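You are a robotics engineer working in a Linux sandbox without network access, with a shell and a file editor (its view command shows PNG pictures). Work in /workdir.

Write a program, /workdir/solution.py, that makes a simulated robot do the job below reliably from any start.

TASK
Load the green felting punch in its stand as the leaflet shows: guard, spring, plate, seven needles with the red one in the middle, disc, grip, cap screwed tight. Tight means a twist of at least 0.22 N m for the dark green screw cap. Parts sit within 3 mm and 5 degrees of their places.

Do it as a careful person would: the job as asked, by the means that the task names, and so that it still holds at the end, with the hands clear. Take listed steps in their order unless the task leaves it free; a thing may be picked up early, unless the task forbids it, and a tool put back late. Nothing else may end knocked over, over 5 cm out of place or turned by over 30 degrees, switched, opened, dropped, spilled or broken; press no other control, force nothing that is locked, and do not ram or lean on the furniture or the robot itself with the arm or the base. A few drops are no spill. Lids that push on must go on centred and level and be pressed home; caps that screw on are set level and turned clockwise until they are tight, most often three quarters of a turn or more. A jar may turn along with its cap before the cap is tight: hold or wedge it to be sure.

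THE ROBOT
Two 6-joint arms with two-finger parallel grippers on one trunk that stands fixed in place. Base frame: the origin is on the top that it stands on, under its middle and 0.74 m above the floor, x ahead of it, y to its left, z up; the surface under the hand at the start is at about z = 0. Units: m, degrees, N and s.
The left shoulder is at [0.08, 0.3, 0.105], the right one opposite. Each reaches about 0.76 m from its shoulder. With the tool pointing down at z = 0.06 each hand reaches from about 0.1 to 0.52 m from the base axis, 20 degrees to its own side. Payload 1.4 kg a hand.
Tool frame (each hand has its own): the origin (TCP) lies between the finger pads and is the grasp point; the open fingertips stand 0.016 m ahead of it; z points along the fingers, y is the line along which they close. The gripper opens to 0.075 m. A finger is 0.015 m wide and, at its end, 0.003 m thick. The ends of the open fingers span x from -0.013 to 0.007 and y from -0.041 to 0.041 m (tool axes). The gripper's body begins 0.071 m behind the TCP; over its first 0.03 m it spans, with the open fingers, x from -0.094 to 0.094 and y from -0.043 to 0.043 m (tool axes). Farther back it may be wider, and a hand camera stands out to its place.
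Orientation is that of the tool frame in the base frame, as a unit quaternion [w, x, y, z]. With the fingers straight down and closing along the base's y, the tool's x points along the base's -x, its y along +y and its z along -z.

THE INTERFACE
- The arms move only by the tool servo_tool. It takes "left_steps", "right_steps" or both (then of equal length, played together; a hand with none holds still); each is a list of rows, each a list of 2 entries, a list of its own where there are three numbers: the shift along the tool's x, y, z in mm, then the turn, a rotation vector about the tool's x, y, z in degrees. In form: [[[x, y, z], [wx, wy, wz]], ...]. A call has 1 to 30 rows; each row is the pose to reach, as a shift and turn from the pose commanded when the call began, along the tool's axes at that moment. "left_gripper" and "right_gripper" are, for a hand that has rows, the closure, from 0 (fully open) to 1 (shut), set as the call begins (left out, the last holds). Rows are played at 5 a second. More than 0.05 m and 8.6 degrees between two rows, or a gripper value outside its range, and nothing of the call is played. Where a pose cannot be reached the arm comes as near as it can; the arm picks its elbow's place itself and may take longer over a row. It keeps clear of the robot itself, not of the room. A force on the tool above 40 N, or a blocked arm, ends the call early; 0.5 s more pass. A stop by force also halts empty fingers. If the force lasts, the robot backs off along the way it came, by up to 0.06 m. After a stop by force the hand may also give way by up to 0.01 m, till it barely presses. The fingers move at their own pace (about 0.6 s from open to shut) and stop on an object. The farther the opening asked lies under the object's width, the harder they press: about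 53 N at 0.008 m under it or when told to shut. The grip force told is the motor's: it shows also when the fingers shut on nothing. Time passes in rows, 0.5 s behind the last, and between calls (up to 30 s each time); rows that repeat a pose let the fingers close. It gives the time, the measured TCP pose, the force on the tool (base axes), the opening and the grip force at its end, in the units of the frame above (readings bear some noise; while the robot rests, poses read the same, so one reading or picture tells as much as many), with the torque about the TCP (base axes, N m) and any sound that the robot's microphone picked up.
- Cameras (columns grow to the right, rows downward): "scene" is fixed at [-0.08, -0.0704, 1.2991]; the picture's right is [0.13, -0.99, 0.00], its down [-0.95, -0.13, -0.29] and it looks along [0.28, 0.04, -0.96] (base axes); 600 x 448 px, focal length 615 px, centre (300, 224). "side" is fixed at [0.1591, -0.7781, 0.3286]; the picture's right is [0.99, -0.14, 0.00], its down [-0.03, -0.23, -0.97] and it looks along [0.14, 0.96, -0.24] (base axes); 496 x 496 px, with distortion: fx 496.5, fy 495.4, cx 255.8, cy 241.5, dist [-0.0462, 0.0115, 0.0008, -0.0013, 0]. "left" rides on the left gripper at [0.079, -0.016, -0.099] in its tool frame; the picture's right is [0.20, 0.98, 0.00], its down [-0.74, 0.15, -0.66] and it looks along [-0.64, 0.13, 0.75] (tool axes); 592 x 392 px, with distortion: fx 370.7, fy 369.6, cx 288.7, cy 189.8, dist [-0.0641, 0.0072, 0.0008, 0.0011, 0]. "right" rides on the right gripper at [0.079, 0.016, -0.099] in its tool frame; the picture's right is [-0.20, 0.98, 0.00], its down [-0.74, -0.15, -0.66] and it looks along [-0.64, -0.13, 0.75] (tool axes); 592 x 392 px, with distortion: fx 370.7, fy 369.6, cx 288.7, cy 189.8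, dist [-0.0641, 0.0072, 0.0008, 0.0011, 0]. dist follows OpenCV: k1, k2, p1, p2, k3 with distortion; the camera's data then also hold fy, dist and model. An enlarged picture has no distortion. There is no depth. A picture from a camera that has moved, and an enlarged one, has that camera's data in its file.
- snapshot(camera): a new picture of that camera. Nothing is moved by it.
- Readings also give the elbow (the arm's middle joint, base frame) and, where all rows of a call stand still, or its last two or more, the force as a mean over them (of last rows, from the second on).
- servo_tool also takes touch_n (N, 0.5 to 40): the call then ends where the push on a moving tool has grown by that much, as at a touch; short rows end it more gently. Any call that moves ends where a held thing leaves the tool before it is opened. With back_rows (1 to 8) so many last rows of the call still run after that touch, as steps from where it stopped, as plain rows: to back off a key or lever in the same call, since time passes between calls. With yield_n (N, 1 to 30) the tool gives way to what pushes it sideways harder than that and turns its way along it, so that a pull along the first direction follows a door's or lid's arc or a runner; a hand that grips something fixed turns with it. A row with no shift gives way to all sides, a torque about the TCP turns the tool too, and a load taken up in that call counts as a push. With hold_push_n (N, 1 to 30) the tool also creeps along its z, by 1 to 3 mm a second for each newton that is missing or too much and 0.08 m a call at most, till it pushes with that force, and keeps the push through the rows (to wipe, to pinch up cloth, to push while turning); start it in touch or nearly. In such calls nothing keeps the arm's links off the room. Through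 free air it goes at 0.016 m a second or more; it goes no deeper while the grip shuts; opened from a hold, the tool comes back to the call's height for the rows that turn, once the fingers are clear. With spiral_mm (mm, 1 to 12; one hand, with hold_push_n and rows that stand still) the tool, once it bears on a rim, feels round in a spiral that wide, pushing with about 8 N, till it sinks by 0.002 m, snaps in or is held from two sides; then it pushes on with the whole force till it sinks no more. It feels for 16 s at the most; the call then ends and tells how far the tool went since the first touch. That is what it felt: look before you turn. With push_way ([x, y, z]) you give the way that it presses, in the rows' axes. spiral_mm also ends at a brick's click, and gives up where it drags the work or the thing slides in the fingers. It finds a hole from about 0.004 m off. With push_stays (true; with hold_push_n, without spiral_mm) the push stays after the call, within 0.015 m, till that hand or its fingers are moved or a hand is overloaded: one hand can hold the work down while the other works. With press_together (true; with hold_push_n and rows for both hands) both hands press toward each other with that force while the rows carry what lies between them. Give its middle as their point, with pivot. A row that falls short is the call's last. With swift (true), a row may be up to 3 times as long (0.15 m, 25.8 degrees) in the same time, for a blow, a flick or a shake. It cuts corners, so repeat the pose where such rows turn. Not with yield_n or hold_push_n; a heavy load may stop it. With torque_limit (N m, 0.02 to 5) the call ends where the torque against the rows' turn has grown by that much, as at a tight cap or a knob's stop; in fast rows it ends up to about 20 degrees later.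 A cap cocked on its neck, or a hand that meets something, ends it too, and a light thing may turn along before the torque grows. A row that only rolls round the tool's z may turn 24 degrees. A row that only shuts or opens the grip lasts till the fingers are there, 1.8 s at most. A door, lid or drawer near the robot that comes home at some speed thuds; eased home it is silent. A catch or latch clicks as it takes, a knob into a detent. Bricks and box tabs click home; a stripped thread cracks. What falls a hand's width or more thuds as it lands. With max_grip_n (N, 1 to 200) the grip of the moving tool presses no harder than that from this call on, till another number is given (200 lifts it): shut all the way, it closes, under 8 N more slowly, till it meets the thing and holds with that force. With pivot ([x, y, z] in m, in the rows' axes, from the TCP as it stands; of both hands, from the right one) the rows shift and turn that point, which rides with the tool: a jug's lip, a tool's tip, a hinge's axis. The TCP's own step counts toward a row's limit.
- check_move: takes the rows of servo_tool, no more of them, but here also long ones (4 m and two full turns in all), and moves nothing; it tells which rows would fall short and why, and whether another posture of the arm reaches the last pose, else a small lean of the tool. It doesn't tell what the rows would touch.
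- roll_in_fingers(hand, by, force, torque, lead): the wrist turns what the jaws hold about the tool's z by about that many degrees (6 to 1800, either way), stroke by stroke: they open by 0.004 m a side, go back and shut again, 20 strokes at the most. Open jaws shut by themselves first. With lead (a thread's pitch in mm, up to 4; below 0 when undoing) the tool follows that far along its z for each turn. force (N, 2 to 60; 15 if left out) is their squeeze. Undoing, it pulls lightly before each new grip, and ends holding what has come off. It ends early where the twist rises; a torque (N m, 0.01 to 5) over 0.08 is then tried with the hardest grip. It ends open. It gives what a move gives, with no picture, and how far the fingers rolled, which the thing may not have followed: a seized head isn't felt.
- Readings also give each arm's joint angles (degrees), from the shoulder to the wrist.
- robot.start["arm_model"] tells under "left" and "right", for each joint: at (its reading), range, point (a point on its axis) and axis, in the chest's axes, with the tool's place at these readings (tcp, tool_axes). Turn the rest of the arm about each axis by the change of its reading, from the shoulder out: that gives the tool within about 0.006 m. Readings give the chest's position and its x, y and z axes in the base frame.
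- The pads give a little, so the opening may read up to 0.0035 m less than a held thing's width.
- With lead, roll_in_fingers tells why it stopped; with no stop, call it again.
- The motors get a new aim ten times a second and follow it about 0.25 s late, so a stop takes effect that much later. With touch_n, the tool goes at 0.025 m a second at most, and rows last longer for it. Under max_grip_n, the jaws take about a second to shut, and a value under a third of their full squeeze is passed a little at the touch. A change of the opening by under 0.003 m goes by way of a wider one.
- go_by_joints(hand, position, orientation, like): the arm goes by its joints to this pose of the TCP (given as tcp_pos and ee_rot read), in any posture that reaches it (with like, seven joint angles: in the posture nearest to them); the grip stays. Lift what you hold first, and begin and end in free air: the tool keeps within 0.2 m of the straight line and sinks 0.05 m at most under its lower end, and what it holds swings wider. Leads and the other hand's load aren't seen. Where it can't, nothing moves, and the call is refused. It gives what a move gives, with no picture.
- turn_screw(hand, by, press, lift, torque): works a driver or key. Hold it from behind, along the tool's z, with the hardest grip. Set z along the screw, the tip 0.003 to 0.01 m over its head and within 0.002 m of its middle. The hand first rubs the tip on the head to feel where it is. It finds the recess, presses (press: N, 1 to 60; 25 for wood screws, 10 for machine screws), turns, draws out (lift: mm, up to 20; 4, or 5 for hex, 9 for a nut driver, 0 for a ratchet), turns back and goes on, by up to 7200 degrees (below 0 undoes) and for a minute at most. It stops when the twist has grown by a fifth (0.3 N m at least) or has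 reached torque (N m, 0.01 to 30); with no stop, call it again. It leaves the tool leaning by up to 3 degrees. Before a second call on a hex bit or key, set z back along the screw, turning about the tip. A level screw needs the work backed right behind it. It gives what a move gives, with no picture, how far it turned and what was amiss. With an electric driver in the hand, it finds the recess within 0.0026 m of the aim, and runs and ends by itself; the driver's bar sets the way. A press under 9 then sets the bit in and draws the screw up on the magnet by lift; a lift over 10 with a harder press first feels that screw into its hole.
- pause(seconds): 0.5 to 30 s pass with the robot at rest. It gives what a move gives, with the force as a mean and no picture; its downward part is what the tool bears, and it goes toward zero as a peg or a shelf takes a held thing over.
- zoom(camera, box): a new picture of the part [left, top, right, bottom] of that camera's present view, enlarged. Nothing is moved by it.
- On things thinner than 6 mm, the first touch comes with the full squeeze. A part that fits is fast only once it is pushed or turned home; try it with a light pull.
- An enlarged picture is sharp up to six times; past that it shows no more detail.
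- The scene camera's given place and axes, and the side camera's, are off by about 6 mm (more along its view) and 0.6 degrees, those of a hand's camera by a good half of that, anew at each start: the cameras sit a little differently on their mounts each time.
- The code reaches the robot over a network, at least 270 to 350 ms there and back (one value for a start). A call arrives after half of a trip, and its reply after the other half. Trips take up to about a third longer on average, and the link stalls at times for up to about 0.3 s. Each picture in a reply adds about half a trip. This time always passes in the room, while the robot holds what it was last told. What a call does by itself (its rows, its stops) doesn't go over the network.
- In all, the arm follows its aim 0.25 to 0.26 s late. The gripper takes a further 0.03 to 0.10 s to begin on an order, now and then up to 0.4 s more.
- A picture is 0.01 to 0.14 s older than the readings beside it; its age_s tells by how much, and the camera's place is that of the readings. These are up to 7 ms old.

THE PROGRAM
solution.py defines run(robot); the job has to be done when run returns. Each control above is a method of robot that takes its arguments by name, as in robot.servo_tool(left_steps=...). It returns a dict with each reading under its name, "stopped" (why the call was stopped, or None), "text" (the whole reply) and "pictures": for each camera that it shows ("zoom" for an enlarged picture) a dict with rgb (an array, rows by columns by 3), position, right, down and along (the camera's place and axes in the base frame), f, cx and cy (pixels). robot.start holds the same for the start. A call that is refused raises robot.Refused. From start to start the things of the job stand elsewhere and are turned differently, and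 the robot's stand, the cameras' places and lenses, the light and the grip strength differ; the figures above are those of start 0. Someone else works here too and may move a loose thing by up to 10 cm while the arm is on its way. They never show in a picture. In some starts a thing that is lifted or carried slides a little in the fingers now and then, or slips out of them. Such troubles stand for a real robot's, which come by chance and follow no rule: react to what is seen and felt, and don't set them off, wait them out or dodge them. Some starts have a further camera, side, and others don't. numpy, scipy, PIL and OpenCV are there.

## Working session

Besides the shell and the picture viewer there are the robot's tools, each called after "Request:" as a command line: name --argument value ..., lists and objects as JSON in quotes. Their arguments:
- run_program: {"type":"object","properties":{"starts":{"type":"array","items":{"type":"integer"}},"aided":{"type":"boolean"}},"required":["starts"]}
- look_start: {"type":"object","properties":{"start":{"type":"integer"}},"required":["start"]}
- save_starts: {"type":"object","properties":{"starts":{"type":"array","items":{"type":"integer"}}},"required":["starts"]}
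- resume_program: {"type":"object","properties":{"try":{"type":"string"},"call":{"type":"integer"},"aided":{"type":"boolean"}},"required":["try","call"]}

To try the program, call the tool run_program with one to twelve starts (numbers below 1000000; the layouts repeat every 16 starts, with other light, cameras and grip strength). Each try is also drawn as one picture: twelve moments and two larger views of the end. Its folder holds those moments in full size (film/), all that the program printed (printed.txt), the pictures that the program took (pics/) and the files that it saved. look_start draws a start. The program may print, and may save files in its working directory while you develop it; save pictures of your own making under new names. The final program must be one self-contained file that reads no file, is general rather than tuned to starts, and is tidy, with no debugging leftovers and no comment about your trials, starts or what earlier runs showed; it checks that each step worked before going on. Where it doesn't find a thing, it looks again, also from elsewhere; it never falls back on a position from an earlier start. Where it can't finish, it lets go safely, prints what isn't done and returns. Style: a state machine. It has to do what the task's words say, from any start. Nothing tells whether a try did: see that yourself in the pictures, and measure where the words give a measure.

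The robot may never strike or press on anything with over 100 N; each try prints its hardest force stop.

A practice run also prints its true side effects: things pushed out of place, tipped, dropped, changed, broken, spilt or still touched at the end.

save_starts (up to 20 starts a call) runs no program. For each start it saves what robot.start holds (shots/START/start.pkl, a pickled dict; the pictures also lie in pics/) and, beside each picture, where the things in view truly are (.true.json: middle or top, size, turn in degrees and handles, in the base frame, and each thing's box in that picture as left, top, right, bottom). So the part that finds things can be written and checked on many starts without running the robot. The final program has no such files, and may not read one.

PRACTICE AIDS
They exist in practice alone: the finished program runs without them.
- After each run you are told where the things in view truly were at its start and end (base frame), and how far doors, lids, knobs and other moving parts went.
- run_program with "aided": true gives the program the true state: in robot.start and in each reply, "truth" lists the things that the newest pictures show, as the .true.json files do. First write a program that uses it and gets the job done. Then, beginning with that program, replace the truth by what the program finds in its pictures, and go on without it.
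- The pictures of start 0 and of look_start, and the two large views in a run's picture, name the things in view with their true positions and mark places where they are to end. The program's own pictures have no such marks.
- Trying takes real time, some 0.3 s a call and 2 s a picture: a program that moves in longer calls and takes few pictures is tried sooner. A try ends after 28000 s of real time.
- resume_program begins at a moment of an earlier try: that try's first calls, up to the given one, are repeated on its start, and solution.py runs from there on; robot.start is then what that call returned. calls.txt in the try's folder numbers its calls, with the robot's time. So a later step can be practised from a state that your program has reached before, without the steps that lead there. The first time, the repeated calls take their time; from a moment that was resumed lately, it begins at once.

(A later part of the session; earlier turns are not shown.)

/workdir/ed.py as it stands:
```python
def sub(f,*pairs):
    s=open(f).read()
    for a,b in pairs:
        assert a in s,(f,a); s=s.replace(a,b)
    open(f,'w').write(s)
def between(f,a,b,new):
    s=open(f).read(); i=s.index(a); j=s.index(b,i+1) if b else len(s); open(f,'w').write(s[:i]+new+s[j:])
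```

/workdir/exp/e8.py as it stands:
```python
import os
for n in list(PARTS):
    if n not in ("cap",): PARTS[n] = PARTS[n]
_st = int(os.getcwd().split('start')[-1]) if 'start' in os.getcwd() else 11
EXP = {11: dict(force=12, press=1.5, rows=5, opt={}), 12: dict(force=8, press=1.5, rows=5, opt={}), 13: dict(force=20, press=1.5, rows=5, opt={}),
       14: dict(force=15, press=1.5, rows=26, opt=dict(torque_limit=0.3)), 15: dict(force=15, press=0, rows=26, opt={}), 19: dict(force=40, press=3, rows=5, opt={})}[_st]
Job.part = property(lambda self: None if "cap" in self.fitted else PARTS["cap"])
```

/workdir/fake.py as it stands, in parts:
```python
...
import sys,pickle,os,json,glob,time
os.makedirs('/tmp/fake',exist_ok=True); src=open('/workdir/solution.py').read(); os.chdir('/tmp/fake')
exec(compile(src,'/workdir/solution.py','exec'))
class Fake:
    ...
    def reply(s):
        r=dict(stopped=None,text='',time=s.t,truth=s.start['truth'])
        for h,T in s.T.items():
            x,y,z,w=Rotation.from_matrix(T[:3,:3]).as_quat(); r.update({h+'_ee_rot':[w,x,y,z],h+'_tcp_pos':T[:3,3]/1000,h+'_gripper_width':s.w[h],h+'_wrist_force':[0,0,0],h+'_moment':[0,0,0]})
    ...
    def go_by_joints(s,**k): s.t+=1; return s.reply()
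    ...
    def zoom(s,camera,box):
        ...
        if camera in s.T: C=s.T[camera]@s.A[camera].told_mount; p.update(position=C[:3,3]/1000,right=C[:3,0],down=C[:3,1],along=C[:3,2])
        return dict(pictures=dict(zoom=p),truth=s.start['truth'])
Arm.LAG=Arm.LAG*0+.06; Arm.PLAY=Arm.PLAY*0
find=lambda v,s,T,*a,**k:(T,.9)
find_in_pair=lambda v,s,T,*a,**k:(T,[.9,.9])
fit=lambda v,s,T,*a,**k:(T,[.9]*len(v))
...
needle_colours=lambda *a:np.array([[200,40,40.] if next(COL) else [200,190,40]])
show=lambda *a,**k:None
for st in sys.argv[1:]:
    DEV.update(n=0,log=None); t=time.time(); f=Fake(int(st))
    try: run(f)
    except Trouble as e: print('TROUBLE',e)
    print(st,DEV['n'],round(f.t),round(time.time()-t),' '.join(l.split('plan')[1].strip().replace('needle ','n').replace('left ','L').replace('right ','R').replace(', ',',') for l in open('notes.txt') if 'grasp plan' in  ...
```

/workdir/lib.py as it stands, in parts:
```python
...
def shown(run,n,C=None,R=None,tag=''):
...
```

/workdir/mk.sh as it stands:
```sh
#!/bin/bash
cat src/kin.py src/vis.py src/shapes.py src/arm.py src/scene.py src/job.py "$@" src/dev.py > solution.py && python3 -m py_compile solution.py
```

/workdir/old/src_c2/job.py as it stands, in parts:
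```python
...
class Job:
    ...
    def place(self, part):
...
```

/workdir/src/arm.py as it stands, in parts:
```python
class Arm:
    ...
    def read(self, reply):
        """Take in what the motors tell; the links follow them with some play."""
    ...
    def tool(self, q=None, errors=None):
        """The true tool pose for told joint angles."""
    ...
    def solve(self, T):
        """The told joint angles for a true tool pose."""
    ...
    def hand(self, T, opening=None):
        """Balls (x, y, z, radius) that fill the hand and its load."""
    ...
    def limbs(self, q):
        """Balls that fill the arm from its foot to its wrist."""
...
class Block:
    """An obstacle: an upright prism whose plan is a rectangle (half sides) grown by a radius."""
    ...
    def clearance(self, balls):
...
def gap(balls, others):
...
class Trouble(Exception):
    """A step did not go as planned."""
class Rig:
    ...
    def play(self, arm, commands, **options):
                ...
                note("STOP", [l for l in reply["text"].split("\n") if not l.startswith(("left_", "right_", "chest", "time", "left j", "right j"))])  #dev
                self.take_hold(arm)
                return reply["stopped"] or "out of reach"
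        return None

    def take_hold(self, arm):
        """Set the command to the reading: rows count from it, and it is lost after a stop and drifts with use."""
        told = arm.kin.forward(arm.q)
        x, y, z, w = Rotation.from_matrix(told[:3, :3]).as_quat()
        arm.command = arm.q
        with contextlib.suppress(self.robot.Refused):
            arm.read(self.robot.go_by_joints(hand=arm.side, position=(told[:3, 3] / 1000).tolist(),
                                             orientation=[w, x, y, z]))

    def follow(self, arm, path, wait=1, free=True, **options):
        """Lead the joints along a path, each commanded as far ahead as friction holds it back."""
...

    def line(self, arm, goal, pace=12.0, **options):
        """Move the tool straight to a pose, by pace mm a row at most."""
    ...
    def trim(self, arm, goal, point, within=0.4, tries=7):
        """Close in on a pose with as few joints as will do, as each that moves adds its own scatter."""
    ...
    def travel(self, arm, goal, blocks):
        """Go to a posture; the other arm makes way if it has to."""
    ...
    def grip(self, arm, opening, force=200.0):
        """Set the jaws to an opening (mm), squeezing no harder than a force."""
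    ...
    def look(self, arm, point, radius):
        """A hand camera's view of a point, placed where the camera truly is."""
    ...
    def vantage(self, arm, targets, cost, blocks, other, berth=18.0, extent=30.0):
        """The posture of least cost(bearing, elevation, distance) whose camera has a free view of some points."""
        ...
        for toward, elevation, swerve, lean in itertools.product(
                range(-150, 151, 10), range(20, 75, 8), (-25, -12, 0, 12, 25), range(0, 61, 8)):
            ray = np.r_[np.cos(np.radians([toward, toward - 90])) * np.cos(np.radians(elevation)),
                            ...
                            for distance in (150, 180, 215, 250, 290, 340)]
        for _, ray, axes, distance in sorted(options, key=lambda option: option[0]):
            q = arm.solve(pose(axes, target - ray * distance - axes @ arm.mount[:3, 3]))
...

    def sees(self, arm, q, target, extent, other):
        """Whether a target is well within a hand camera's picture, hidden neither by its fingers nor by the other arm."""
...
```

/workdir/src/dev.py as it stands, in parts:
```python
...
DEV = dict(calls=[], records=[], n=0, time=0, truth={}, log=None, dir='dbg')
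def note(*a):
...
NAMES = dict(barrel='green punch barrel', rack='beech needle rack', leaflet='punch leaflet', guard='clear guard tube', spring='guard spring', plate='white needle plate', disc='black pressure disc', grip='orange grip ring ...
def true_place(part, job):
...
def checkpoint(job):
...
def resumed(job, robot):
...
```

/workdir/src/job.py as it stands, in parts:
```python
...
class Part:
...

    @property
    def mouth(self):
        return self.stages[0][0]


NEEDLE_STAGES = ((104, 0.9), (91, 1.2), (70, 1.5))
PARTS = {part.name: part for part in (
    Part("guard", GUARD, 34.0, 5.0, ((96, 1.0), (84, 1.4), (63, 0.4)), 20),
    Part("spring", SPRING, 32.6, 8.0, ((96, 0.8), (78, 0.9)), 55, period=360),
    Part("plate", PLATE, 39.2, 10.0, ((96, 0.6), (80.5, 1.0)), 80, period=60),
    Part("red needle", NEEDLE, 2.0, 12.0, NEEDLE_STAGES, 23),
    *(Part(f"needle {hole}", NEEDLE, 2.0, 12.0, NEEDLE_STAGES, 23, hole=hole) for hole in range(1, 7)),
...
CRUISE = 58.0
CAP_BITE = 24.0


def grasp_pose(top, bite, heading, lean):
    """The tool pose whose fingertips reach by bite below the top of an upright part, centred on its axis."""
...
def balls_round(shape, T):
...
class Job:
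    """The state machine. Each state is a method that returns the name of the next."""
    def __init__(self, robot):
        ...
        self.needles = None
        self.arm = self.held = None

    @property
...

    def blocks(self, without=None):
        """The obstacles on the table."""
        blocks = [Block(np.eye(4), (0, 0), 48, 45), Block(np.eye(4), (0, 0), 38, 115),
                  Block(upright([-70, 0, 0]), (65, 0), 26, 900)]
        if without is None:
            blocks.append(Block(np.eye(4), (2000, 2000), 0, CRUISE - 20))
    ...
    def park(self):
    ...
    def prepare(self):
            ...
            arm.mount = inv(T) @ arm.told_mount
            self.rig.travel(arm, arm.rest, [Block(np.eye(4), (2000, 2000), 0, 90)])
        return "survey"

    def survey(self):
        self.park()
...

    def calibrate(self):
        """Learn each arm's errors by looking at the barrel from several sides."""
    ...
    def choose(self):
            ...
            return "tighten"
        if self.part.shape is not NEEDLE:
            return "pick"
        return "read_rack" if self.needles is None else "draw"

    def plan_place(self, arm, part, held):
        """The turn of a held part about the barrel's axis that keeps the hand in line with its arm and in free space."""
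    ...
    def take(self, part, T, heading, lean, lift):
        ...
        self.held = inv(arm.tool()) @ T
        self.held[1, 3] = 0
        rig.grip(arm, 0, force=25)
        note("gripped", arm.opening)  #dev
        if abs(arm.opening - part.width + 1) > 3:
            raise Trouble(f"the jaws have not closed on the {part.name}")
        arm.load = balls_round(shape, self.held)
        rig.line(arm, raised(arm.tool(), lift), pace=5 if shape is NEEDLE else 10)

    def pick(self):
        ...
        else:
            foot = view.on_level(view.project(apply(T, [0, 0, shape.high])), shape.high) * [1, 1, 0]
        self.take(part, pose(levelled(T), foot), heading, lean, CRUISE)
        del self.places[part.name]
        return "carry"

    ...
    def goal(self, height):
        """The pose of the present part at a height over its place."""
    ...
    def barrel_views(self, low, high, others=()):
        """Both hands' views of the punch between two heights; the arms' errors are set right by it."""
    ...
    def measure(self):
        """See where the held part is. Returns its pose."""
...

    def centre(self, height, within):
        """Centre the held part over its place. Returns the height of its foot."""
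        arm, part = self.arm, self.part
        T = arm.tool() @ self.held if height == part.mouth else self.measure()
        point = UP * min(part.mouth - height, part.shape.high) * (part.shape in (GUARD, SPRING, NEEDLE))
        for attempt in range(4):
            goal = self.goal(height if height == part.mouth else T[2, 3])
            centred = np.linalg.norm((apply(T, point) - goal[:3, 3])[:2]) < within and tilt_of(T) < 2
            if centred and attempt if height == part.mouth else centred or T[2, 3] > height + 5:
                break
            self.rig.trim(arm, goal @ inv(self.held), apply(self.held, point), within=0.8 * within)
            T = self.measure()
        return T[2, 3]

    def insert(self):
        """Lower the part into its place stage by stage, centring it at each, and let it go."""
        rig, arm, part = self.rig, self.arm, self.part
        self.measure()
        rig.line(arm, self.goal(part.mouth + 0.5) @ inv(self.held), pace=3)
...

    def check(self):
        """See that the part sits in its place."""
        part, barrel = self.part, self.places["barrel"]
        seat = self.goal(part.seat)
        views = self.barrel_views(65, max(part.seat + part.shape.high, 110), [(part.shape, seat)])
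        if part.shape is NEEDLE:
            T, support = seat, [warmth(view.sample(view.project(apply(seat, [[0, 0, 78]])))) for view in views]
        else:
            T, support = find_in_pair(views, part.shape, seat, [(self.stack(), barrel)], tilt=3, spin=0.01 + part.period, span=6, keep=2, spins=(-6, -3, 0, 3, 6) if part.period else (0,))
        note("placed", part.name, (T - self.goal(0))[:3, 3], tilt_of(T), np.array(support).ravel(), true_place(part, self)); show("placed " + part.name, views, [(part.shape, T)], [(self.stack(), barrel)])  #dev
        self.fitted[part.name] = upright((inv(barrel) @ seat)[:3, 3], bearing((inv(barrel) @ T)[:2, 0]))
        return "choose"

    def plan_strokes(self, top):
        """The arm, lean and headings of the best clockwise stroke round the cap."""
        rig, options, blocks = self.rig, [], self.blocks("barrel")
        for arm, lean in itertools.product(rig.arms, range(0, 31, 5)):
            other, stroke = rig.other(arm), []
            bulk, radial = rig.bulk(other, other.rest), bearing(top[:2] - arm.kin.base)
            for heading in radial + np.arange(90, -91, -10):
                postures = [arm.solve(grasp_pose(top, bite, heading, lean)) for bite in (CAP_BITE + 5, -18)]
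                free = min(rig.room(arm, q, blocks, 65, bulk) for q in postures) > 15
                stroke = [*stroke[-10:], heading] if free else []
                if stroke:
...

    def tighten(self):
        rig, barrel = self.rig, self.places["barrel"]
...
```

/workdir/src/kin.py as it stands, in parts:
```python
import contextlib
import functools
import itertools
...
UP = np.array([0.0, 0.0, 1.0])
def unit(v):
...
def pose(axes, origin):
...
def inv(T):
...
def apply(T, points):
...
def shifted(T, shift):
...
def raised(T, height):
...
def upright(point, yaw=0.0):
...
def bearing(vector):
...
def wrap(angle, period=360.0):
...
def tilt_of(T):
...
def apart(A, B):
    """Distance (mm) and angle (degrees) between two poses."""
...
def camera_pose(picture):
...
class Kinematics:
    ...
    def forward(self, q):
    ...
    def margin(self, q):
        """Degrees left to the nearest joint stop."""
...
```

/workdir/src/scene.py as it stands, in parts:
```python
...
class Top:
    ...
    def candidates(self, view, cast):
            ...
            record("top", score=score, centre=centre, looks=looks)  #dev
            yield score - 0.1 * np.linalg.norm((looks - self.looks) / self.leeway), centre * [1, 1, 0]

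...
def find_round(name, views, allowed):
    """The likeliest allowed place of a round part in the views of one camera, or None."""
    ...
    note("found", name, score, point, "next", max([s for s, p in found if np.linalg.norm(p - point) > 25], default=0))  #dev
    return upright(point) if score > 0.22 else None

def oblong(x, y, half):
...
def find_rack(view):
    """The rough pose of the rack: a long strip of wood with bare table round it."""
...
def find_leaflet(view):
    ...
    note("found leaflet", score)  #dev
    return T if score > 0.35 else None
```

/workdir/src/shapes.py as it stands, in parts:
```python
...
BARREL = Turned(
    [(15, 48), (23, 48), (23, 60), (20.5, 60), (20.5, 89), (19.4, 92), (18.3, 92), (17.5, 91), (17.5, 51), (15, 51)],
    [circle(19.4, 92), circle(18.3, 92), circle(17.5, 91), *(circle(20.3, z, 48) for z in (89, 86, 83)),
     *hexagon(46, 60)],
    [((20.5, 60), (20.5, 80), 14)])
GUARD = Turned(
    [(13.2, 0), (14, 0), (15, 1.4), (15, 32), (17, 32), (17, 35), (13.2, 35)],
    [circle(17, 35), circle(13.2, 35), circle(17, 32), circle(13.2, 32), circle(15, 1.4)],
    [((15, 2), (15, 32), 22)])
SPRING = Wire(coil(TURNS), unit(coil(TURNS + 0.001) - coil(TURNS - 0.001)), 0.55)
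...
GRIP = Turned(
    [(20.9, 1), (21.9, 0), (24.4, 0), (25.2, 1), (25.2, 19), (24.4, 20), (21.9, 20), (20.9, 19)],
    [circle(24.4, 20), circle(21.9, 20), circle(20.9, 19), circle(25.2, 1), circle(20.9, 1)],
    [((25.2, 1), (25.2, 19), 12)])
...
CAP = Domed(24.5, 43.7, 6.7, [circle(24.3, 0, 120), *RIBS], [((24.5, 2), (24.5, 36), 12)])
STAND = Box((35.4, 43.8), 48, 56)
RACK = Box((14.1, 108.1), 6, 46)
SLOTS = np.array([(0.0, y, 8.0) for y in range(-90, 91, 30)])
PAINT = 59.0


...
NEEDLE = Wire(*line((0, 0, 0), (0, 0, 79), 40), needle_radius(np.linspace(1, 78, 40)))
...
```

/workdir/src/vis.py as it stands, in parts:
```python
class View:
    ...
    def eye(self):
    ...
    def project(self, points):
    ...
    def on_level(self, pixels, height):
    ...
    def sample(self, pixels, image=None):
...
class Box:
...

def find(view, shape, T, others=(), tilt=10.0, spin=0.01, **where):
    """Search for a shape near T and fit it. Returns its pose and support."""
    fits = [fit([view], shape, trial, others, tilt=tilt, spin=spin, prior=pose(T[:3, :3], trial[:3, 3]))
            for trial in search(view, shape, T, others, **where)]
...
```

View /workdir/v/a.png

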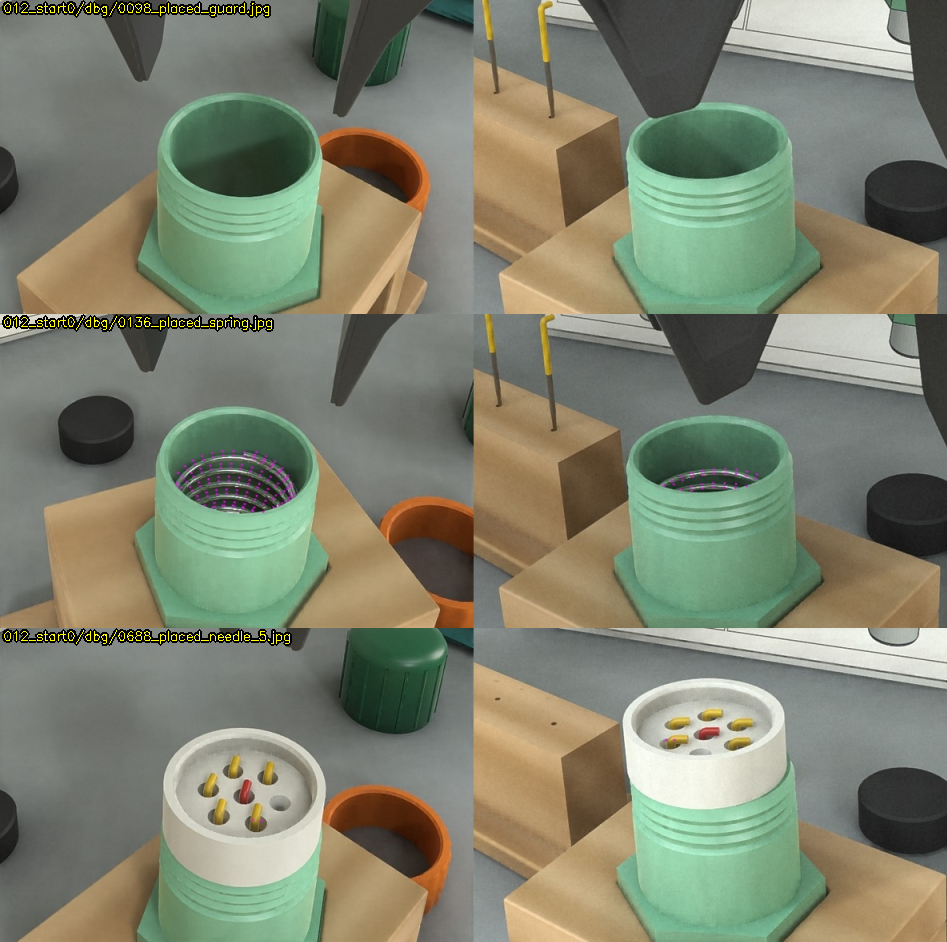

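```bash
cd /workdir && cp -r src old/src_c3 && python3 - <<'E'
from ed import *
sub('src/vis.py',("def find(view, shape, T, others=(), tilt=10.0, spin=0.01, **where):","def find(view, shape, T, others=(), shift=20.0, tilt=10.0, spin=0.01, **where):"),
("fit([view], shape, trial, others, tilt=tilt, spin=spin, prior","fit([view], shape, trial, others, shift, tilt, spin, prior"))
sub('src/shapes.py',("RACK = Box((14.1, 108.1), 6, 46)\n","STAND_FOOT = Box((39.6, 61.8), 0, 8)\nRACK = Box((14.1, 108.1), 6, 46)\nRACK_FOOT = Box((24.2, 111.9), 0, 6)\n"))
sub('src/scene.py',("score - 0.1 * np.linalg.norm","score - 0.13 * np.linalg.norm"),("score > 0.22","score > 0.3"))
open('src/scene.py','a').write('''

def standing(view, T, height):
    """The pose on the table of a thing seen at T, going by the line of sight to a height on it."""
    return upright(view.on_level(view.project(apply(T, UP * height)), height) * [1, 1, 0], bearing(T[:2, 0]))


def find_standing(view, shapes, T, spins):
    """The exact pose of shapes that stand together on the table near T, or None."""
    group = Group([(shape, np.eye(4)) for shape in shapes])
    T, support = find(view, group, T, shift=(20, 20, 0.5), tilt=0.01, spin=90, span=10, depths=(0,), spins=spins)
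    note("standing", T[:3, 3], bearing(T[:2, 0]), support); show("standing", [view], [(group, T)])  #dev
    return standing(view, T, 50) if support > 0.35 else None
''')
between('src/arm.py','    def take_hold','    def follow','''    def take_hold(self, arm):
        """Set the command to the reading: rows count from it, and it is lost after a stop and drifts with use."""
        q, told = arm.q, arm.kin.forward(arm.q)
        x, y, z, w = Rotation.from_matrix(told[:3, :3]).as_quat()
        with contextlib.suppress(self.robot.Refused):
            arm.read(self.robot.go_by_joints(hand=arm.side, position=(told[:3, 3] / 1000).tolist(),
                                             orientation=[w, x, y, z]))
            arm.command = q

''')
sub('src/arm.py',("                self.take_hold(arm)\n                return reply","                arm.command = arm.q\n                self.take_hold(arm)\n                return reply"))
sub('src/job.py',("""        blocks = [Block(np.eye(4), (0, 0), 48, 45), Block(np.eye(4), (0, 0), 38, 115),
                  Block(upright([-70, 0, 0]), (65, 0), 26, 900)]
""","""        mast = upright(np.mean([arm.errors[6:9] for arm in self.rig.arms], 0) * [1, 1, 0])
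        blocks = [Block(mast, (0, 0), 48, 45), Block(mast, (0, 0), 38, 115),
                  Block(shifted(mast, [-70, 0, 0]), (65, 0), 26, 900)]
"""),
("        self.arm = self.held = None\n","        self.arm = self.held = self.origin = self.turn = self.stroke = None\n        self.turned = 0.0\n        self.tight = False\n"),
("""        self.held[1, 3] = 0
""","""        self.held[1, 3] = 0
        self.origin = arm.tool() if part.name in self.places or shape is NEEDLE else self.origin
"""),
("""        arm.load = balls_round(shape, self.held)
""","""        arm.load = balls_round(shape, self.held)
        self.places.pop(part.name, None)
"""),("        del self.places[part.name]\n",""),
("""        if self.part.shape is not NEEDLE:
            return "pick"
""","""        if self.source not in self.places:
            return "search"
        if self.part.shape is not NEEDLE:
            return "pick"
"""),
("""    def blocks(self, without=None):""","""    @property
    def source(self):
        \"\"\"The thing on the table that is needed next.\"\"\"
        if "barrel" not in self.places:
            return "barrel"
        return "rack" if self.part.shape is NEEDLE else self.part.name

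    def blocks(self, without=None):"""),
("""            self.rig.travel(arm, arm.rest, [Block(np.eye(4), (2000, 2000), 0, 90)])
""","""            self.rig.travel(arm, arm.rest, [Block(np.eye(4), (2000, 2000), 0, 90)])
            self.rig.grip(arm, 0, force=25); note("empty", arm.opening); self.rig.grip(arm, 75)  #dev
"""),
("""            foot = view.on_level(view.project(apply(T, [0, 0, shape.high])), shape.high) * [1, 1, 0]""","""            foot = standing(view, T, shape.high)[:3, 3]"""))
between('src/job.py','    def survey(self)','    def calibrate','''    def vacant(self, point):
        """Whether nothing that is known stands at a point of the table."""
        balls = np.array([[*point, 0.0]])
        behind = "leaflet" in self.places and oblong(*apply(inv(self.places["leaflet"]), point)[:2] - [300, 0], (300, 260))
        return (not behind and all(block.clearance(balls) > 8 for block in self.blocks("table"))
                and all(np.linalg.norm(point[:2] - arm.kin.base) > 60 for arm in self.rig.arms))

    def spot(self, overview, tiles, close_up):
        """Note the places of the things not yet placed that one camera's views show."""
        for name in ("leaflet", "barrel", "rack", "grip", "cap", "plate", "disc", "guard", "spring"):
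            if name in self.places or name in self.fitted:
                continue
            if name == "leaflet":
                T = find_leaflet(overview)
            elif name == "rack":
                T = find_rack(overview)
                T = T if T is None else find_standing(close_up(T, 130), (RACK, RACK_FOOT), T, range(-6, 7, 2))
            else:
                T = find_round(name, tiles, self.vacant)
            if name == "barrel" and T is not None:
                T = find_standing(close_up(T, 90), (STAND, STAND_FOOT, BARREL), T, range(-90, 90, 5))
            if T is not None:
                self.places[name] = T

    def survey(self):
        """Find the things on the table with the scene camera, the arms out of its way."""
        self.park()
        zoom = functools.partial(self.rig.zoom, "scene", camera_pose(self.rig.lenses["scene"]))
        self.places = {name: T for name, T in self.places.items() if name == "barrel"}
        self.needles = None
        tiles = [zoom([x, y, 0], 165) for x in (60, 330) for y in (-220, 30, 280)]
        self.spot(zoom([250, 30, 0], 450), tiles, lambda T, radius: zoom(apply(T, UP * 40), radius))
        return "calibrate" if "barrel" in self.places else "search"

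    def search(self):
        """Look over the table with the hands' cameras for what the scene camera has not shown."""
        rig, wanted = self.rig, self.source
        blocks = [*self.blocks(), Block(np.eye(4), (2000, 2000), 0, 100)]
        for x, y in itertools.product((20, 180, 340), (-240, -80, 80, 240)):
            arm, target = rig.arms[y < 0], np.array([x, y, 0.0])
            with contextlib.suppress(Trouble):
                other = rig.other(arm)
                rig.travel(arm, rig.vantage(arm, [target], lambda b, e, d: abs(e - 68) / 10 + abs(d - 340) / 40,
                                            blocks, rig.bulk(other, other.rest), extent=60), blocks)
                rig.grip(arm, 75)
                view = rig.look(arm, target, 1000)
                self.spot(view, [view], lambda T, radius: view)
                show("search", [view])  #dev
            if wanted in self.places:
                return "calibrate"
        raise Trouble(f"the {wanted} is nowhere to be seen")

''')
between('src/job.py','    def centre(self','    def insert','''    def centre(self, height, within):
        """Centre the held part over its place, its foot at about a height. Returns the true height."""
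        arm, part = self.arm, self.part
        outside = height == part.mouth
        point = UP * min(part.mouth - height, part.shape.high) * (part.shape in (GUARD, SPRING, NEEDLE))
        for attempt in range(6):
            if attempt or outside:
                self.rig.trim(arm, self.goal(height) @ inv(self.held), apply(self.held, point), within=0.8 * within)
            T = self.measure()
            if T[2, 3] > height + 5 and not outside:
                raise Trouble(f"the {part.name} does not go in")
            slack = 1 + 0.25 * max(attempt - 1, 0)
            if np.linalg.norm((apply(T, point) - self.goal(0)[:3, 3])[:2]) < within * slack and tilt_of(T) < 2 * slack:
                return T[2, 3]
            height = height if outside else T[2, 3]
        raise Trouble(f"the {part.name} does not come to the middle")

''')
between('src/job.py','    def check(self','    def plan_strokes','''    def check(self):
        """See that the part sits in its place."""
        rig, arm, part, barrel = self.rig, self.arm, self.part, self.places["barrel"]
        T = seat = self.goal(part.seat)
        if part.shape is GUARD:
            target = apply(barrel, UP * 75)
            radial = bearing(target[:2] - arm.kin.base)
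            rig.travel(arm, rig.vantage(arm, [target], lambda b, e, d: abs(b - radial) / 30 + abs(e - 68) / 4 + d / 80,
                                        self.blocks(), rig.bulk(rig.other(arm))), self.blocks())
        views = self.barrel_views(65, max(part.seat + part.shape.high, 110), [(part.shape, seat)])
        if part.shape is NEEDLE:
            support = [warmth(view.sample(view.project(apply(seat, HEAD)))).max() for view in views]
            seated = min(support) > 0.25
        else:
            T, support = find_in_pair(views[:1] * 2 if part.shape is GUARD else views, part.shape, seat, [(BARREL, barrel)],
                                      tilt=3, spin=0.01 + part.period, span=4, keep=2,
                                      spins=(-6, -3, 0, 3, 6) if part.period else (0,))
            seated = max(support) > 0.3 and abs(T[2, 3] - part.seat) < 2.5 and tilt_of(T) < 5
        note("placed", part.name, seated, (T - self.goal(0))[:3, 3], tilt_of(T), apart(T, seat)[1], np.array(support).ravel(), true_place(part, self)); show("placed " + part.name, views, [(part.shape, T)], [(BARREL, barrel)])  #dev
        self.fitted[part.name] = upright((inv(barrel) @ seat)[:3, 3], bearing((inv(barrel) @ T)[:2, 0]))
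        return "choose"

''')
sub('src/shapes.py',("PAINT = 59.0\n","HEAD = circle(0.8, 78, 8)[0]\nPAINT = 59.0\n"))
between('src/job.py','    def tighten(self',None,'''    def round_cap(self, heading, bite=CAP_BITE):
        """The tool pose round the cap for a heading."""
        top = apply(self.places["barrel"] @ self.fitted["cap"], UP * CAP.high)
        return grasp_pose(top, bite, heading, self.stroke[0])

    def see_cap(self):
        """Measure how far down the cap has got. Returns its pose."""
        barrel = self.places["barrel"]
        views = self.barrel_views(60, 135)
        others = [(GRIP, barrel @ upright(UP * PARTS["grip"].seat)), (Jaws(self.arm.opening), self.arm.tool())]
        T, support = find_in_pair(views, CAP, barrel @ self.fitted["cap"], others, tilt=3, spin=22.5, span=4, keep=2,
                                  spins=np.arange(0, 22.5, 2.8))
        note("cap", (T - barrel)[:3, 3], tilt_of(T), wrap(bearing(T[:2, 0]), 22.5), np.array(support), true_place(PARTS["cap"], self), [(t["yaw"], t["tilt"]) for t in DEV["last"].get("truth", []) if t["name"] in (NAMES["cap"], NAMES["barrel"])]); show("cap", views, [(CAP, T)], others)  #dev
        if min(support) < 0.25:
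            raise Trouble("the cap is not seen on the barrel")
        self.fitted["cap"] = upright(UP * T[2, 3], bearing((inv(barrel) @ T)[:2, 0]))
        return T

    def tighten(self):
        """Bring an open hand round the cap, and the other hand's camera beside it."""
        rig = self.rig
        top = apply(self.places["barrel"] @ self.fitted["cap"], UP * CAP.high)
        self.arm, *self.stroke = self.plan_strokes(top)
        arm, other, headings = self.arm, rig.other(self.arm), self.stroke[1]
        note("strokes", arm.side, self.stroke[0], headings[0], headings[-1], EXP)  #dev
        postures = [arm.solve(self.round_cap(heading, bite)) for bite in (-15, CAP_BITE) for heading in headings]
        bulk = np.vstack([rig.bulk(arm, q) for q in postures])
        watch = rig.vantage(other, [top - UP * 35], lambda b, e, d: abs(e - 22) / 10 + d / 80, self.blocks(), bulk)
        rig.travel(other, watch, self.blocks())
        rig.grip(arm, 65)
        rig.travel(arm, postures[0], self.blocks())
        rig.travel(other, watch, self.blocks())
        self.see_cap()
        rig.line(arm, self.round_cap(headings[0]), pace=5)
        return "screw"

    def screw(self):
        """Turn the cap clockwise by one stroke, or until the twist shows that it is tight."""
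        rig, arm, (_, (first, *_, last)) = self.rig, self.arm, self.stroke
        rig.take_hold(arm)
        rig.trim(arm, self.round_cap(first), np.zeros(3), within=0.8)
        rig.grip(arm, 0, force=EXP["force"])
        heading, near = first, self.turned > 650
        step, rows = (EXP["step"], EXP["rows"]) if near else (4, 25)
        while heading > last + 1 and not self.tight:
            headings = np.arange(heading - step, last - 1, -step)[:rows]
            stopped = rig.follow(arm, [arm.solve(self.round_cap(h, CAP_BITE + 1 + (first - h) * PITCH / 360)) for h in headings], free=False, **EXP["opt"])
            heading = first + wrap(bearing(arm.tool()[:2, 1]) - 90 - first) if stopped else headings[-1]
            note(" turned", round(self.turned + first - bearing(arm.tool()[:2, 1]) + 90, 1), "lead", (arm.command - arm.q)[5], "F", arm.force, "M", arm.moment, DEV["last"].get(arm.side + "_grasp_force"), stopped)  #dev
            self.tight = arm.moment[2] > EXP["tight"] or bool(stopped)
        self.turned += first - heading
        self.fitted["cap"] = self.fitted["cap"] @ upright(UP * (heading - first) * PITCH / 360, heading - first)
        rig.grip(arm, 65)
        if self.tight or self.turned > 1500:
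            return "prove"
        rig.follow(arm, [arm.solve(self.round_cap(h)) for h in np.linspace(heading, first, 16)])
        self.see_cap()
        return "screw"

    def prove(self):
        """See that the cap has become tight level and at the end of its thread."""
        self.rig.line(self.arm, raised(self.arm.tool(), CAP_BITE + 15))
        self.see_cap()
        return "clear"

    def holding(self):
        return self.arm is not None and len(self.arm.load) > 0 and abs(self.arm.opening - self.part.width + 1) < 3

    def recover(self):
        """Lift the hand clear after a trouble; go on with what it still holds, or else look afresh."""
        rig, arm = self.rig, self.arm
        if arm is not None:
            if not self.holding():
                arm.load = arm.load[:0]
                rig.grip(arm, arm.opening + 10)
            for _ in range(12):
                if min(block.clearance(arm.hand(arm.tool())) for block in self.blocks()) > 8:
                    break
                rig.line(arm, raised(arm.tool(), 15), pace=4, free=False)
        return "carry" if self.holding() else "survey"

    def give_up(self):
        """Put back what the hand holds."""
        rig, arm = self.rig, self.arm
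        if self.holding():
            rig.travel(arm, arm.solve(raised(self.origin, 90)), self.blocks())
            rig.line(arm, self.origin, pace=4, free=False)
            rig.grip(arm, self.part.width + 10)
            arm.load = arm.load[:0]
            rig.line(arm, raised(arm.tool(), 70))
        return "clear"

    def clear(self):
        self.park()
        return None


def run(robot):
    job, troubles = Job(robot), collections.Counter()
    job = resumed(job, robot)  #dev
    while job.state:
        if checkpoint(job): break  #dev
        try:
            state, job.state = job.state, getattr(job, job.state)()
            if state == "recover" and troubles[job.part] > RETRIES:
                job.state = "give_up"
        except (Trouble, robot.Refused) as trouble:
            note("TROUBLE", job.state, trouble)  #dev
            troubles[job.part] += 1
            job.state = "recover" if troubles[job.part] < RETRIES + 3 else None
    left = [name for name in PARTS if name not in job.fitted] + ["tightening the cap"] * (not job.tight)
    if left:
        print("Not done:", ", ".join(left))
''')
sub('src/job.py',("CAP_BITE = 24.0\n","CAP_BITE = 24.0\nPITCH = 3.0\nRETRIES = 3\n"))
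sub('src/kin.py',("import contextlib\n","import collections\nimport contextlib\n"))
open('exp/e9.py','w').write('''
import os
_st = int(os.getcwd().split('start')[-1]) if 'start' in os.getcwd() else 0
EXP = [dict(force=20, step=3, rows=2, tight=0.5, opt={}), dict(force=12, step=4, rows=3, tight=0.9, opt={}), dict(force=20, step=3, rows=30, tight=0.5, opt=dict(torque_limit=0.3)),
       dict(force=40, step=2, rows=2, tight=0.7, opt={}), dict(force=30, step=2, rows=30, tight=0.6, opt=dict(torque_limit=0.4)), dict(force=25, step=3, rows=1, tight=0.4, opt={})][_st % 6]
''')
sub('fake.py',("show=lambda *a,**k:None\n","""show=lambda *a,**k:None
def tp(n):
    t=[t for t in f.start['truth'] if t['name']==NAMES[n]]
    return upright(np.array(t[0]['centre'])*[1000,1000,0],t[0]['yaw']+90*(n in('barrel','rack','leaflet')))@upright([-97*(n=='leaflet'),0,0]) if t else None
find_leaflet=lambda v:tp('leaflet'); find_rack=lambda v:tp('rack'); find_round=lambda n,v,ok:tp(n) if ok(tp(n)[:3,3]) else None; find_standing=lambda v,s,T,sp:T
"""),("truth=s.start['truth'])\n        for h,T","truth=[])\n        for h,T"),("dict(zoom=p),truth=s.start['truth']","dict(zoom=p),truth=[]"))
E
./mk.sh exp/e9.py && (python3 fake.py 0 10 2>&1 | tail -8)
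```

```text
                                                                                                   ~~~~~~~~~~^^^^^^^^^^^^^^^^^^^^
  File "/workdir/solution.py", line 1751, in true_place
    tr = DEV.get('last', {}).get('truth', []); c = job.goal(0)[:3, 3]
                                                   ~~~~~~~~^^^
  File "/workdir/solution.py", line 1461, in goal
    aside = apply(self.fitted["plate"], HOLES[self.part.hole]) * [1, 1, 0] if self.part.hole else 0
                                                                              ^^^^^^^^^^^^^^
AttributeError: 'NoneType' object has no attribute 'hole'
```

```bash
cd /workdir && python3 - <<'E'
from ed import *
sub('src/dev.py',("c = job.goal(0)[:3, 3]","c = (job.goal(0) if job.part else job.places['barrel'])[:3, 3] - DEV.get('off', 0)"),
("    tr = DEV.get('last', {}).get('truth', []);","""    for t in DEV.get('last', {}).get('truth', []):
        if t['name'] == NAMES['barrel']: DEV['off'] = job.places['barrel'][:3, 3] - np.array(t['centre']) * [1000, 1000, 0]
    tr = DEV.get('last', {}).get('truth', []);"""))
E
./mk.sh exp/e9.py && sed -i "s#/tmp/fake'#/tmp/fake'+sys.argv[1]#g" fake.py && (python3 fake.py 10 0 1 2 3 4 5 6 > v/f1.txt 2>&1 & python3 fake.py 7 8 9 11 12 13 14 15 > v/f2.txt 2>&1; wait; grep -hv "^Not done: tight" v/f1.txt v/f2.txt | sed -E 's/n[1-6] [0-9.]+ [LR]\([-0-9,]+\) //g' | cut -c1-420)
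```

```text
Not done: needle 5, needle 6, disc, grip, cap, tightening the cap
10 351 507 12 guard 1.18 L(-70,20) spring 0.16 L(-70,20) plate 2.75 L(40,20) red n1.13 R(40,20) ['[338] TROUBLE carry the right camera has no place to look from\n', '[339] TROUBLE carry the right camera has no place to look from\n']
Traceback (most recent call last):
  File "/workdir/fake.py", line 42, in <module>
    try: run(f)
         ~~~^^^
  File "/workdir/solution.py", line 1790, in run
    try: _run(Recorder(robot))
         ~~~~^^^^^^^^^^^^^^^^^
  File "/workdir/solution.py", line 1714, in run
    state, job.state = job.state, getattr(job, job.state)()
                                  ~~~~~~~~~~~~~~~~~~~~~~~^^
  File "/workdir/solution.py", line 1658, in screw
    heading = first + wrap(bearing(arm.tool()[:2, 1]) - 90 - first) if stopped else headings[-1]
                                                                                    ~~~~~~~~^^^^
IndexError: index -1 is out of bounds for axis 0 with size 0
Traceback (most recent call last):
  File "/workdir/fake.py", line 42, in <module>
    try: run(f)
         ~~~^^^
  File "/workdir/solution.py", line 1790, in run
    try: _run(Recorder(robot))
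         ~~~~^^^^^^^^^^^^^^^^^
  File "/workdir/solution.py", line 1714, in run
    state, job.state = job.state, getattr(job, job.state)()
                                  ~~~~~~~~~~~~~~~~~~~~~~~^^
  File "/workdir/solution.py", line 1658, in screw
    heading = first + wrap(bearing(arm.tool()[:2, 1]) - 90 - first) if stopped else headings[-1]
                                                                                    ~~~~~~~~^^^^
IndexError: index -1 is out of bounds for axis 0 with size 0
```

```bash
cd /workdir && python3 - <<'E'
from ed import *
sub('src/job.py',("headings = np.arange(heading - step, last - 1, -step)[:rows]","headings = np.maximum(np.arange(heading, last + 0.1, -step) - step, last)[:rows]"))
E
cat > s7.py <<'E'
from lib import *
import collections
class R: start=pickle.load(open('shots/10/start.pkl','rb'))
job=Job(R); d=pickle.load(open('/tmp/fake10/state/338.pkl','rb')); job.__dict__.update(d['job'])
for a,x in zip(job.rig.arms,d['arms']):
    a.__dict__.update(x)
    if a.side==d['arm']: job.arm=a
rig,arm,part=job.rig,job.arm,job.part; other=rig.other(arm); print(job.turn,[l for l in open('/tmp/fake10/notes.txt') if 'grasp plan' in l][-3:])
P=[arm.solve(job.goal(h)@inv(job.held)) for h in (part.mouth+17,70)]; bulk=np.vstack([rig.bulk(arm,q) for q in P]); target=job.goal(120)[:3,3]; print(P)
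for berth,ext in ((18,38),(18,25),(10,38),(10,25),(5,20)):
    try:
        q=rig.vantage(other,[target],lambda b,e,d:abs(e-30)/12+d/80,job.blocks(),bulk,berth,ext); s=target-(other.tool(q)@other.mount)[:3,3]; print(berth,ext,q,bearing(s),np.degrees(np.arcsin(-unit(s)[2])),np.linalg.norm(s))
    except Trouble: print(berth,ext,'none')
print(other.kin.range.T, other.kin.base)
E
python3 s7.py
```

```text
-40.17752992131784 ['[382] grasp plan disc 1.31 right (40, 20)\n', '[413] grasp plan grip 2.24 right (70, 25)\n', '[447] grasp plan cap 0.04 right (10, 20)\n']
[array([71.39, 33.89, 42.17, 79.  , 90.52,  1.09]), array([71.39, 27.95, 63.86, 63.24, 90.52,  1.09])]
18 38 none
18 25 none
10 38 [ 96.29 -31.59 119.14  82.85 120.67  71.65] 10.000000000000018 20.000000000000018 249.9999999999999
10 25 [ 96.29 -31.59 119.14  82.85 120.67  71.65] 10.000000000000018 20.000000000000018 249.9999999999999
5 20 [ 96.29 -31.59 119.14  82.85 120.67  71.65] 10.000000000000018 20.000000000000018 249.9999999999999
[[-148.  -88.   32.  -88.    2. -118.]
 [ 173.  118.  175.   88.  178.  118.]] [  60. -300.]
```

```bash
cd /workdir && python3 - <<'E'
from ed import *
between('src/arm.py',"        for _, ray, axes, distance in sorted(options","    def sees",'''        best = 6.0, None
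        for _, ray, axes, distance in sorted(options, key=lambda option: option[0]):
            q = arm.solve(pose(axes, target - ray * distance - axes @ arm.mount[:3, 3]))
            if arm.kin.margin(q) > 5 and all(self.sees(arm, q, point, extent, other) for point in targets):
                room = self.room(arm, q, blocks, other=other)
                if room > berth:
                    return q
                best = (room + 2, q) if room > best[0] else best
        if best[1] is None:
            raise Trouble(f"the {arm.side} camera has no place to look from")
        note("tight vantage", *best)  #dev
        return best[1]

''')
sub('src/arm.py',("range(-150, 151, 10), range(20, 75, 8), (-25, -12, 0, 12, 25), range(0, 61, 8)):","range(-150, 151, 10), range(12, 75, 8), (-30, -15, 0, 15, 30), range(-8, 61, 8)):"))
E
./mk.sh exp/e9.py && (python3 fake.py 10 0 1 2 3 4 5 6 > v/f1.txt 2>&1 & python3 fake.py 7 8 9 11 12 13 14 15 26 > v/f2.txt 2>&1; wait; grep -hv "^Not done: tight" v/f1.txt v/f2.txt | sed -E 's/n[1-6] [0-9.]+ ([LR])\([-0-9,]+\) /\1/g; s/ [0-9.]+ ([LR])\(/ \1(/g' | cut -c1-320); grep -c "tight van" /tmp/fake7/notes.txt;  grep "tight van\|strokes" /tmp/fake7/notes.txt | head -5
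```

```text
Not done: disc, grip, cap, tightening the cap
10 423 571 10 guard L(-70,20) spring L(-70,20) plate L(40,20) red n1.13 R(40,20) RRRRLL['[389] TROUBLE pick no hand can take the disc\n', '[404] TROUBLE pick no hand can take the disc\n']
0 753 1087 12 guard L(-20,20) spring L(-70,20) plate L(10,20) red n1.16 L(-40,25) LLLLLLdisc R(40,20) grip R(70,25) cap R(10,20) []
1 758 1103 13 guard R(100,20) spring L(-30,20) plate L(50,20) red n0.37 L(-20,20) LLLLLLdisc R(40,20) grip R(30,20) cap L(-70,20) []
2 759 1109 12 guard L(-50,20) spring L(-60,20) plate L(40,20) red n1.95 L(-20,25) RLLLLLdisc R(70,20) grip R(80,20) cap R(40,20) []
3 758 1094 12 guard L(0,20) spring L(-70,20) plate L(-50,20) red n1.34 L(-30,25) LLLLLLdisc R(20,20) grip R(40,20) cap L(-60,20) []
4 764 1114 12 guard L(-10,25) spring L(-80,20) plate L(-10,20) red n1.89 R(50,20) RRRRLLdisc R(0,20) grip R(0,20) cap R(40,20) []
5 757 1096 12 guard R(30,20) spring L(-50,20) plate L(10,20) red n2.22 L(-30,25) RRLLLLdisc R(10,20) grip R(10,20) cap R(60,20) []
6 759 1110 13 guard L(-70,20) spring L(-80,20) plate L(-160,20) red n0.18 L(-30,20) LLLLLLdisc R(80,20) grip R(20,20) cap R(20,5) []
7 754 1090 12 guard R(30,20) spring L(-60,20) plate L(-40,20) red n1.54 L(-30,25) LLLLLLdisc R(50,20) grip R(60,20) cap R(-10,20) []
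8 759 1102 11 guard R(90,20) spring L(-50,20) plate L(-70,20) red n1.3 L(-30,25) LLLLLLdisc L(-40,20) grip R(30,20) cap L(-70,20) []
9 751 1094 13 guard L(-20,20) spring L(-90,20) plate L(50,20) red n0.23 L(-30,20) LLLLLLdisc R(30,20) grip R(0,20) cap R(40,20) []
11 757 1100 13 guard R(80,20) spring L(-50,20) plate L(40,20) red n2.01 L(-20,25) RLLLLLdisc R(10,20) grip R(20,20) cap R(90,5) []
12 754 1090 12 guard L(-70,20) spring L(-60,20) plate L(-60,20) red n1.15 L(-30,25) LLLLLLdisc R(40,20) grip R(70,20) cap R(20,20) []
13 754 1099 12 guard L(10,20) spring L(-20,20) plate L(-70,20) red n0.76 L(-30,20) LLLLLLdisc R(70,20) grip R(20,20) cap R(20,20) []
14 762 1109 12 guard R(110,20) spring L(-70,20) plate L(-60,20) red n1.19 L(-40,25) LLLLLLdisc R(20,20) grip R(70,20) cap R(70,20) []
15 761 1111 11 guard L(-50,20) spring L(-50,20) plate L(-10,20) red n2.84 L(-20,25) RRLLLLdisc R(100,20) grip R(20,20) cap R(70,20) []
Not done: disc, grip, cap, tightening the cap
26 423 571 10 guard L(-70,20) spring L(-70,20) plate L(40,20) red n1.13 R(40,20) RRRRLL['[389] TROUBLE pick no hand can take the disc\n', '[404] TROUBLE pick no hand can take the disc\n']
0
```

```bash
cd /workdir && cat > s8.py <<'E'
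from lib import *
for k in (10,26):
    for f in glob.glob(f'shots/{k}/pics/*.true.json'):
        print(f,[(t['centre'],t.get('box')) for t in json.load(open(f))['things'] if 'disc' in t['name']])
class R: start=pickle.load(open('shots/10/start.pkl','rb'))
job=Job(R); d=pickle.load(open('/tmp/fake7/state/389.pkl','rb')); job.__dict__.update(d['job']); rig=job.rig; part=job.part; print(part.name,{n:T[:2,3] for n,T in job.places.items()})
top=apply(job.places['disc'],UP*14); B=job.blocks('disc'); print(rig.arms[1].limbs(rig.arms[1].rest)[:4])
for arm in rig.arms:
    res=[]; o=rig.other(arm)
    for lean in range(-40,61,5):
        for h in range(-180,180,10):
            T=grasp_pose(top,8,h,lean); P=[arm.solve(raised(T,z)) for z in (0,58)]
            m=min(map(arm.kin.margin,P))
            if m<2: continue
            H=[arm.hand(arm.tool(q),45) for q in P]
            r=(min(gap(x,arm.limbs(q)[:8]) for x,q in zip(H,P))-8,min(gap(x,rig.bulk(o,o.rest)) for x in H)-15,min(b.clearance(x) for x in H for b in B),m)
            res.append((min(r[:3]),h,lean,np.array(r),P[0]))
    for r in sorted(res,key=lambda r:-r[0])[:5]: print(arm.side,r[1:],job.plan_place(arm,part,inv(grasp_pose(top,8,r[1],r[2]))@job.places['disc']))
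E
python3 s8.py
```

```text
shots/10/pics/000_side.true.json [([0.138, -0.303, 0.007], [187, 376, 213, 400])]
shots/10/pics/000_scene.true.json [([0.138, -0.303, 0.007], [381, 155, 391, 170])]
shots/10/pics/000_right.true.json [([0.138, -0.303, 0.007], None)]
shots/10/pics/000_left.true.json [([0.138, -0.303, 0.007], None)]
shots/26/pics/000_side.true.json [([0.138, -0.303, 0.007], [363, 267, 377, 279])]
shots/26/pics/000_scene.true.json [([0.138, -0.303, 0.007], [455, 277, 470, 294])]
shots/26/pics/000_right.true.json [([0.138, -0.303, 0.007], None)]
shots/26/pics/000_left.true.json [([0.138, -0.303, 0.007], None)]
disc {'leaflet': array([402.19, -23.17]), 'barrel': array([ 215., -130.]), 'rack': array([307.,   4.]), 'grip': array([ 322., -242.]), 'cap': array([ 138., -119.]), 'disc': array([ 138., -303.])}
[[  60.   -300.     29.1    48.  ]
 [  72.36 -308.51   74.1    48.  ]
 [  76.47 -311.34  105.     40.  ]
 [  65.77 -303.97  153.28   40.  ]]
left (-100, 60, array([230.74, -23.22, -19.22,  52.73]), array([ 77.87,  42.35,  90.09, -10.51,  70.96, -11.49])) 129.8224645703652
left (-100, 55, array([227.27, -23.5 , -19.37,  45.11]), array([ 78.38,  43.63,  83.61,  -0.26,  72.43, -12.81])) 129.8224645703652
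left (-90, 60, array([231.45, -25.98, -15.76,  55.58]), array([ 80.56,  41.11,  92.78, -13.56,  81.83,  -4.75])) 119.8224645703652
left (-120, 45, array([198.75, -20.9 , -26.17,   5.35]), array([ 76.33,  56.33,  52.29,  35.5 ,  60.77, -34.02])) 149.82246457036518
left (-100, 50, array([221.79, -26.81, -15.33,  36.11]), array([ 78.9 ,  45.84,  76.01,  10.12,  73.99, -13.93])) 129.8224645703652
right (80, -40, array([-14.07, 381.6 ,  -1.8 ,   5.87]), array([ 53.92,   6.77, 144.83,  65.41, 106.42, -20.56])) None
right (-80, -40, array([-14.5 , 513.91, 101.72,   5.74]), array([-55.04,   7.8 , 143.67,  65.8 ,  74.26,  19.63])) None
right (80, -35, array([-14.54, 389.34,  -0.26,   6.2 ]), array([ 52.38,   0.43, 146.53,  64.85, 105.42, -23.2 ])) None
right (-70, -35, array([-14.89, 501.53,  98.03,   5.99]), array([-46.57,   3.88, 143.09,  65.75,  76.81,  19.55])) None
right (-80, -35, array([-14.9 , 501.49, 101.56,   6.17]), array([-53.61,   1.56, 145.44,  65.1 ,  75.23,  22.12])) None
```

```bash
cd /workdir && python3 - <<'E'
from lib import *
ims=[]
for f,(x,y),r in (('shots/10/pics/000_side.png',(160,350),110),('shots/26/pics/000_side.png',(360,250),60),('shots/10/pics/000_scene.png',(386,170),55),('shots/26/pics/000_scene.png',(455,300),55)):
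    im=cv2.imread(f); ims.append(cv2.resize(im[y-r:y+r,x-r:x+r],(400,400),interpolation=cv2.INTER_CUBIC))
cv2.imwrite('v/a.png',np.hstack(ims))
E
```

```text
(no output)
```

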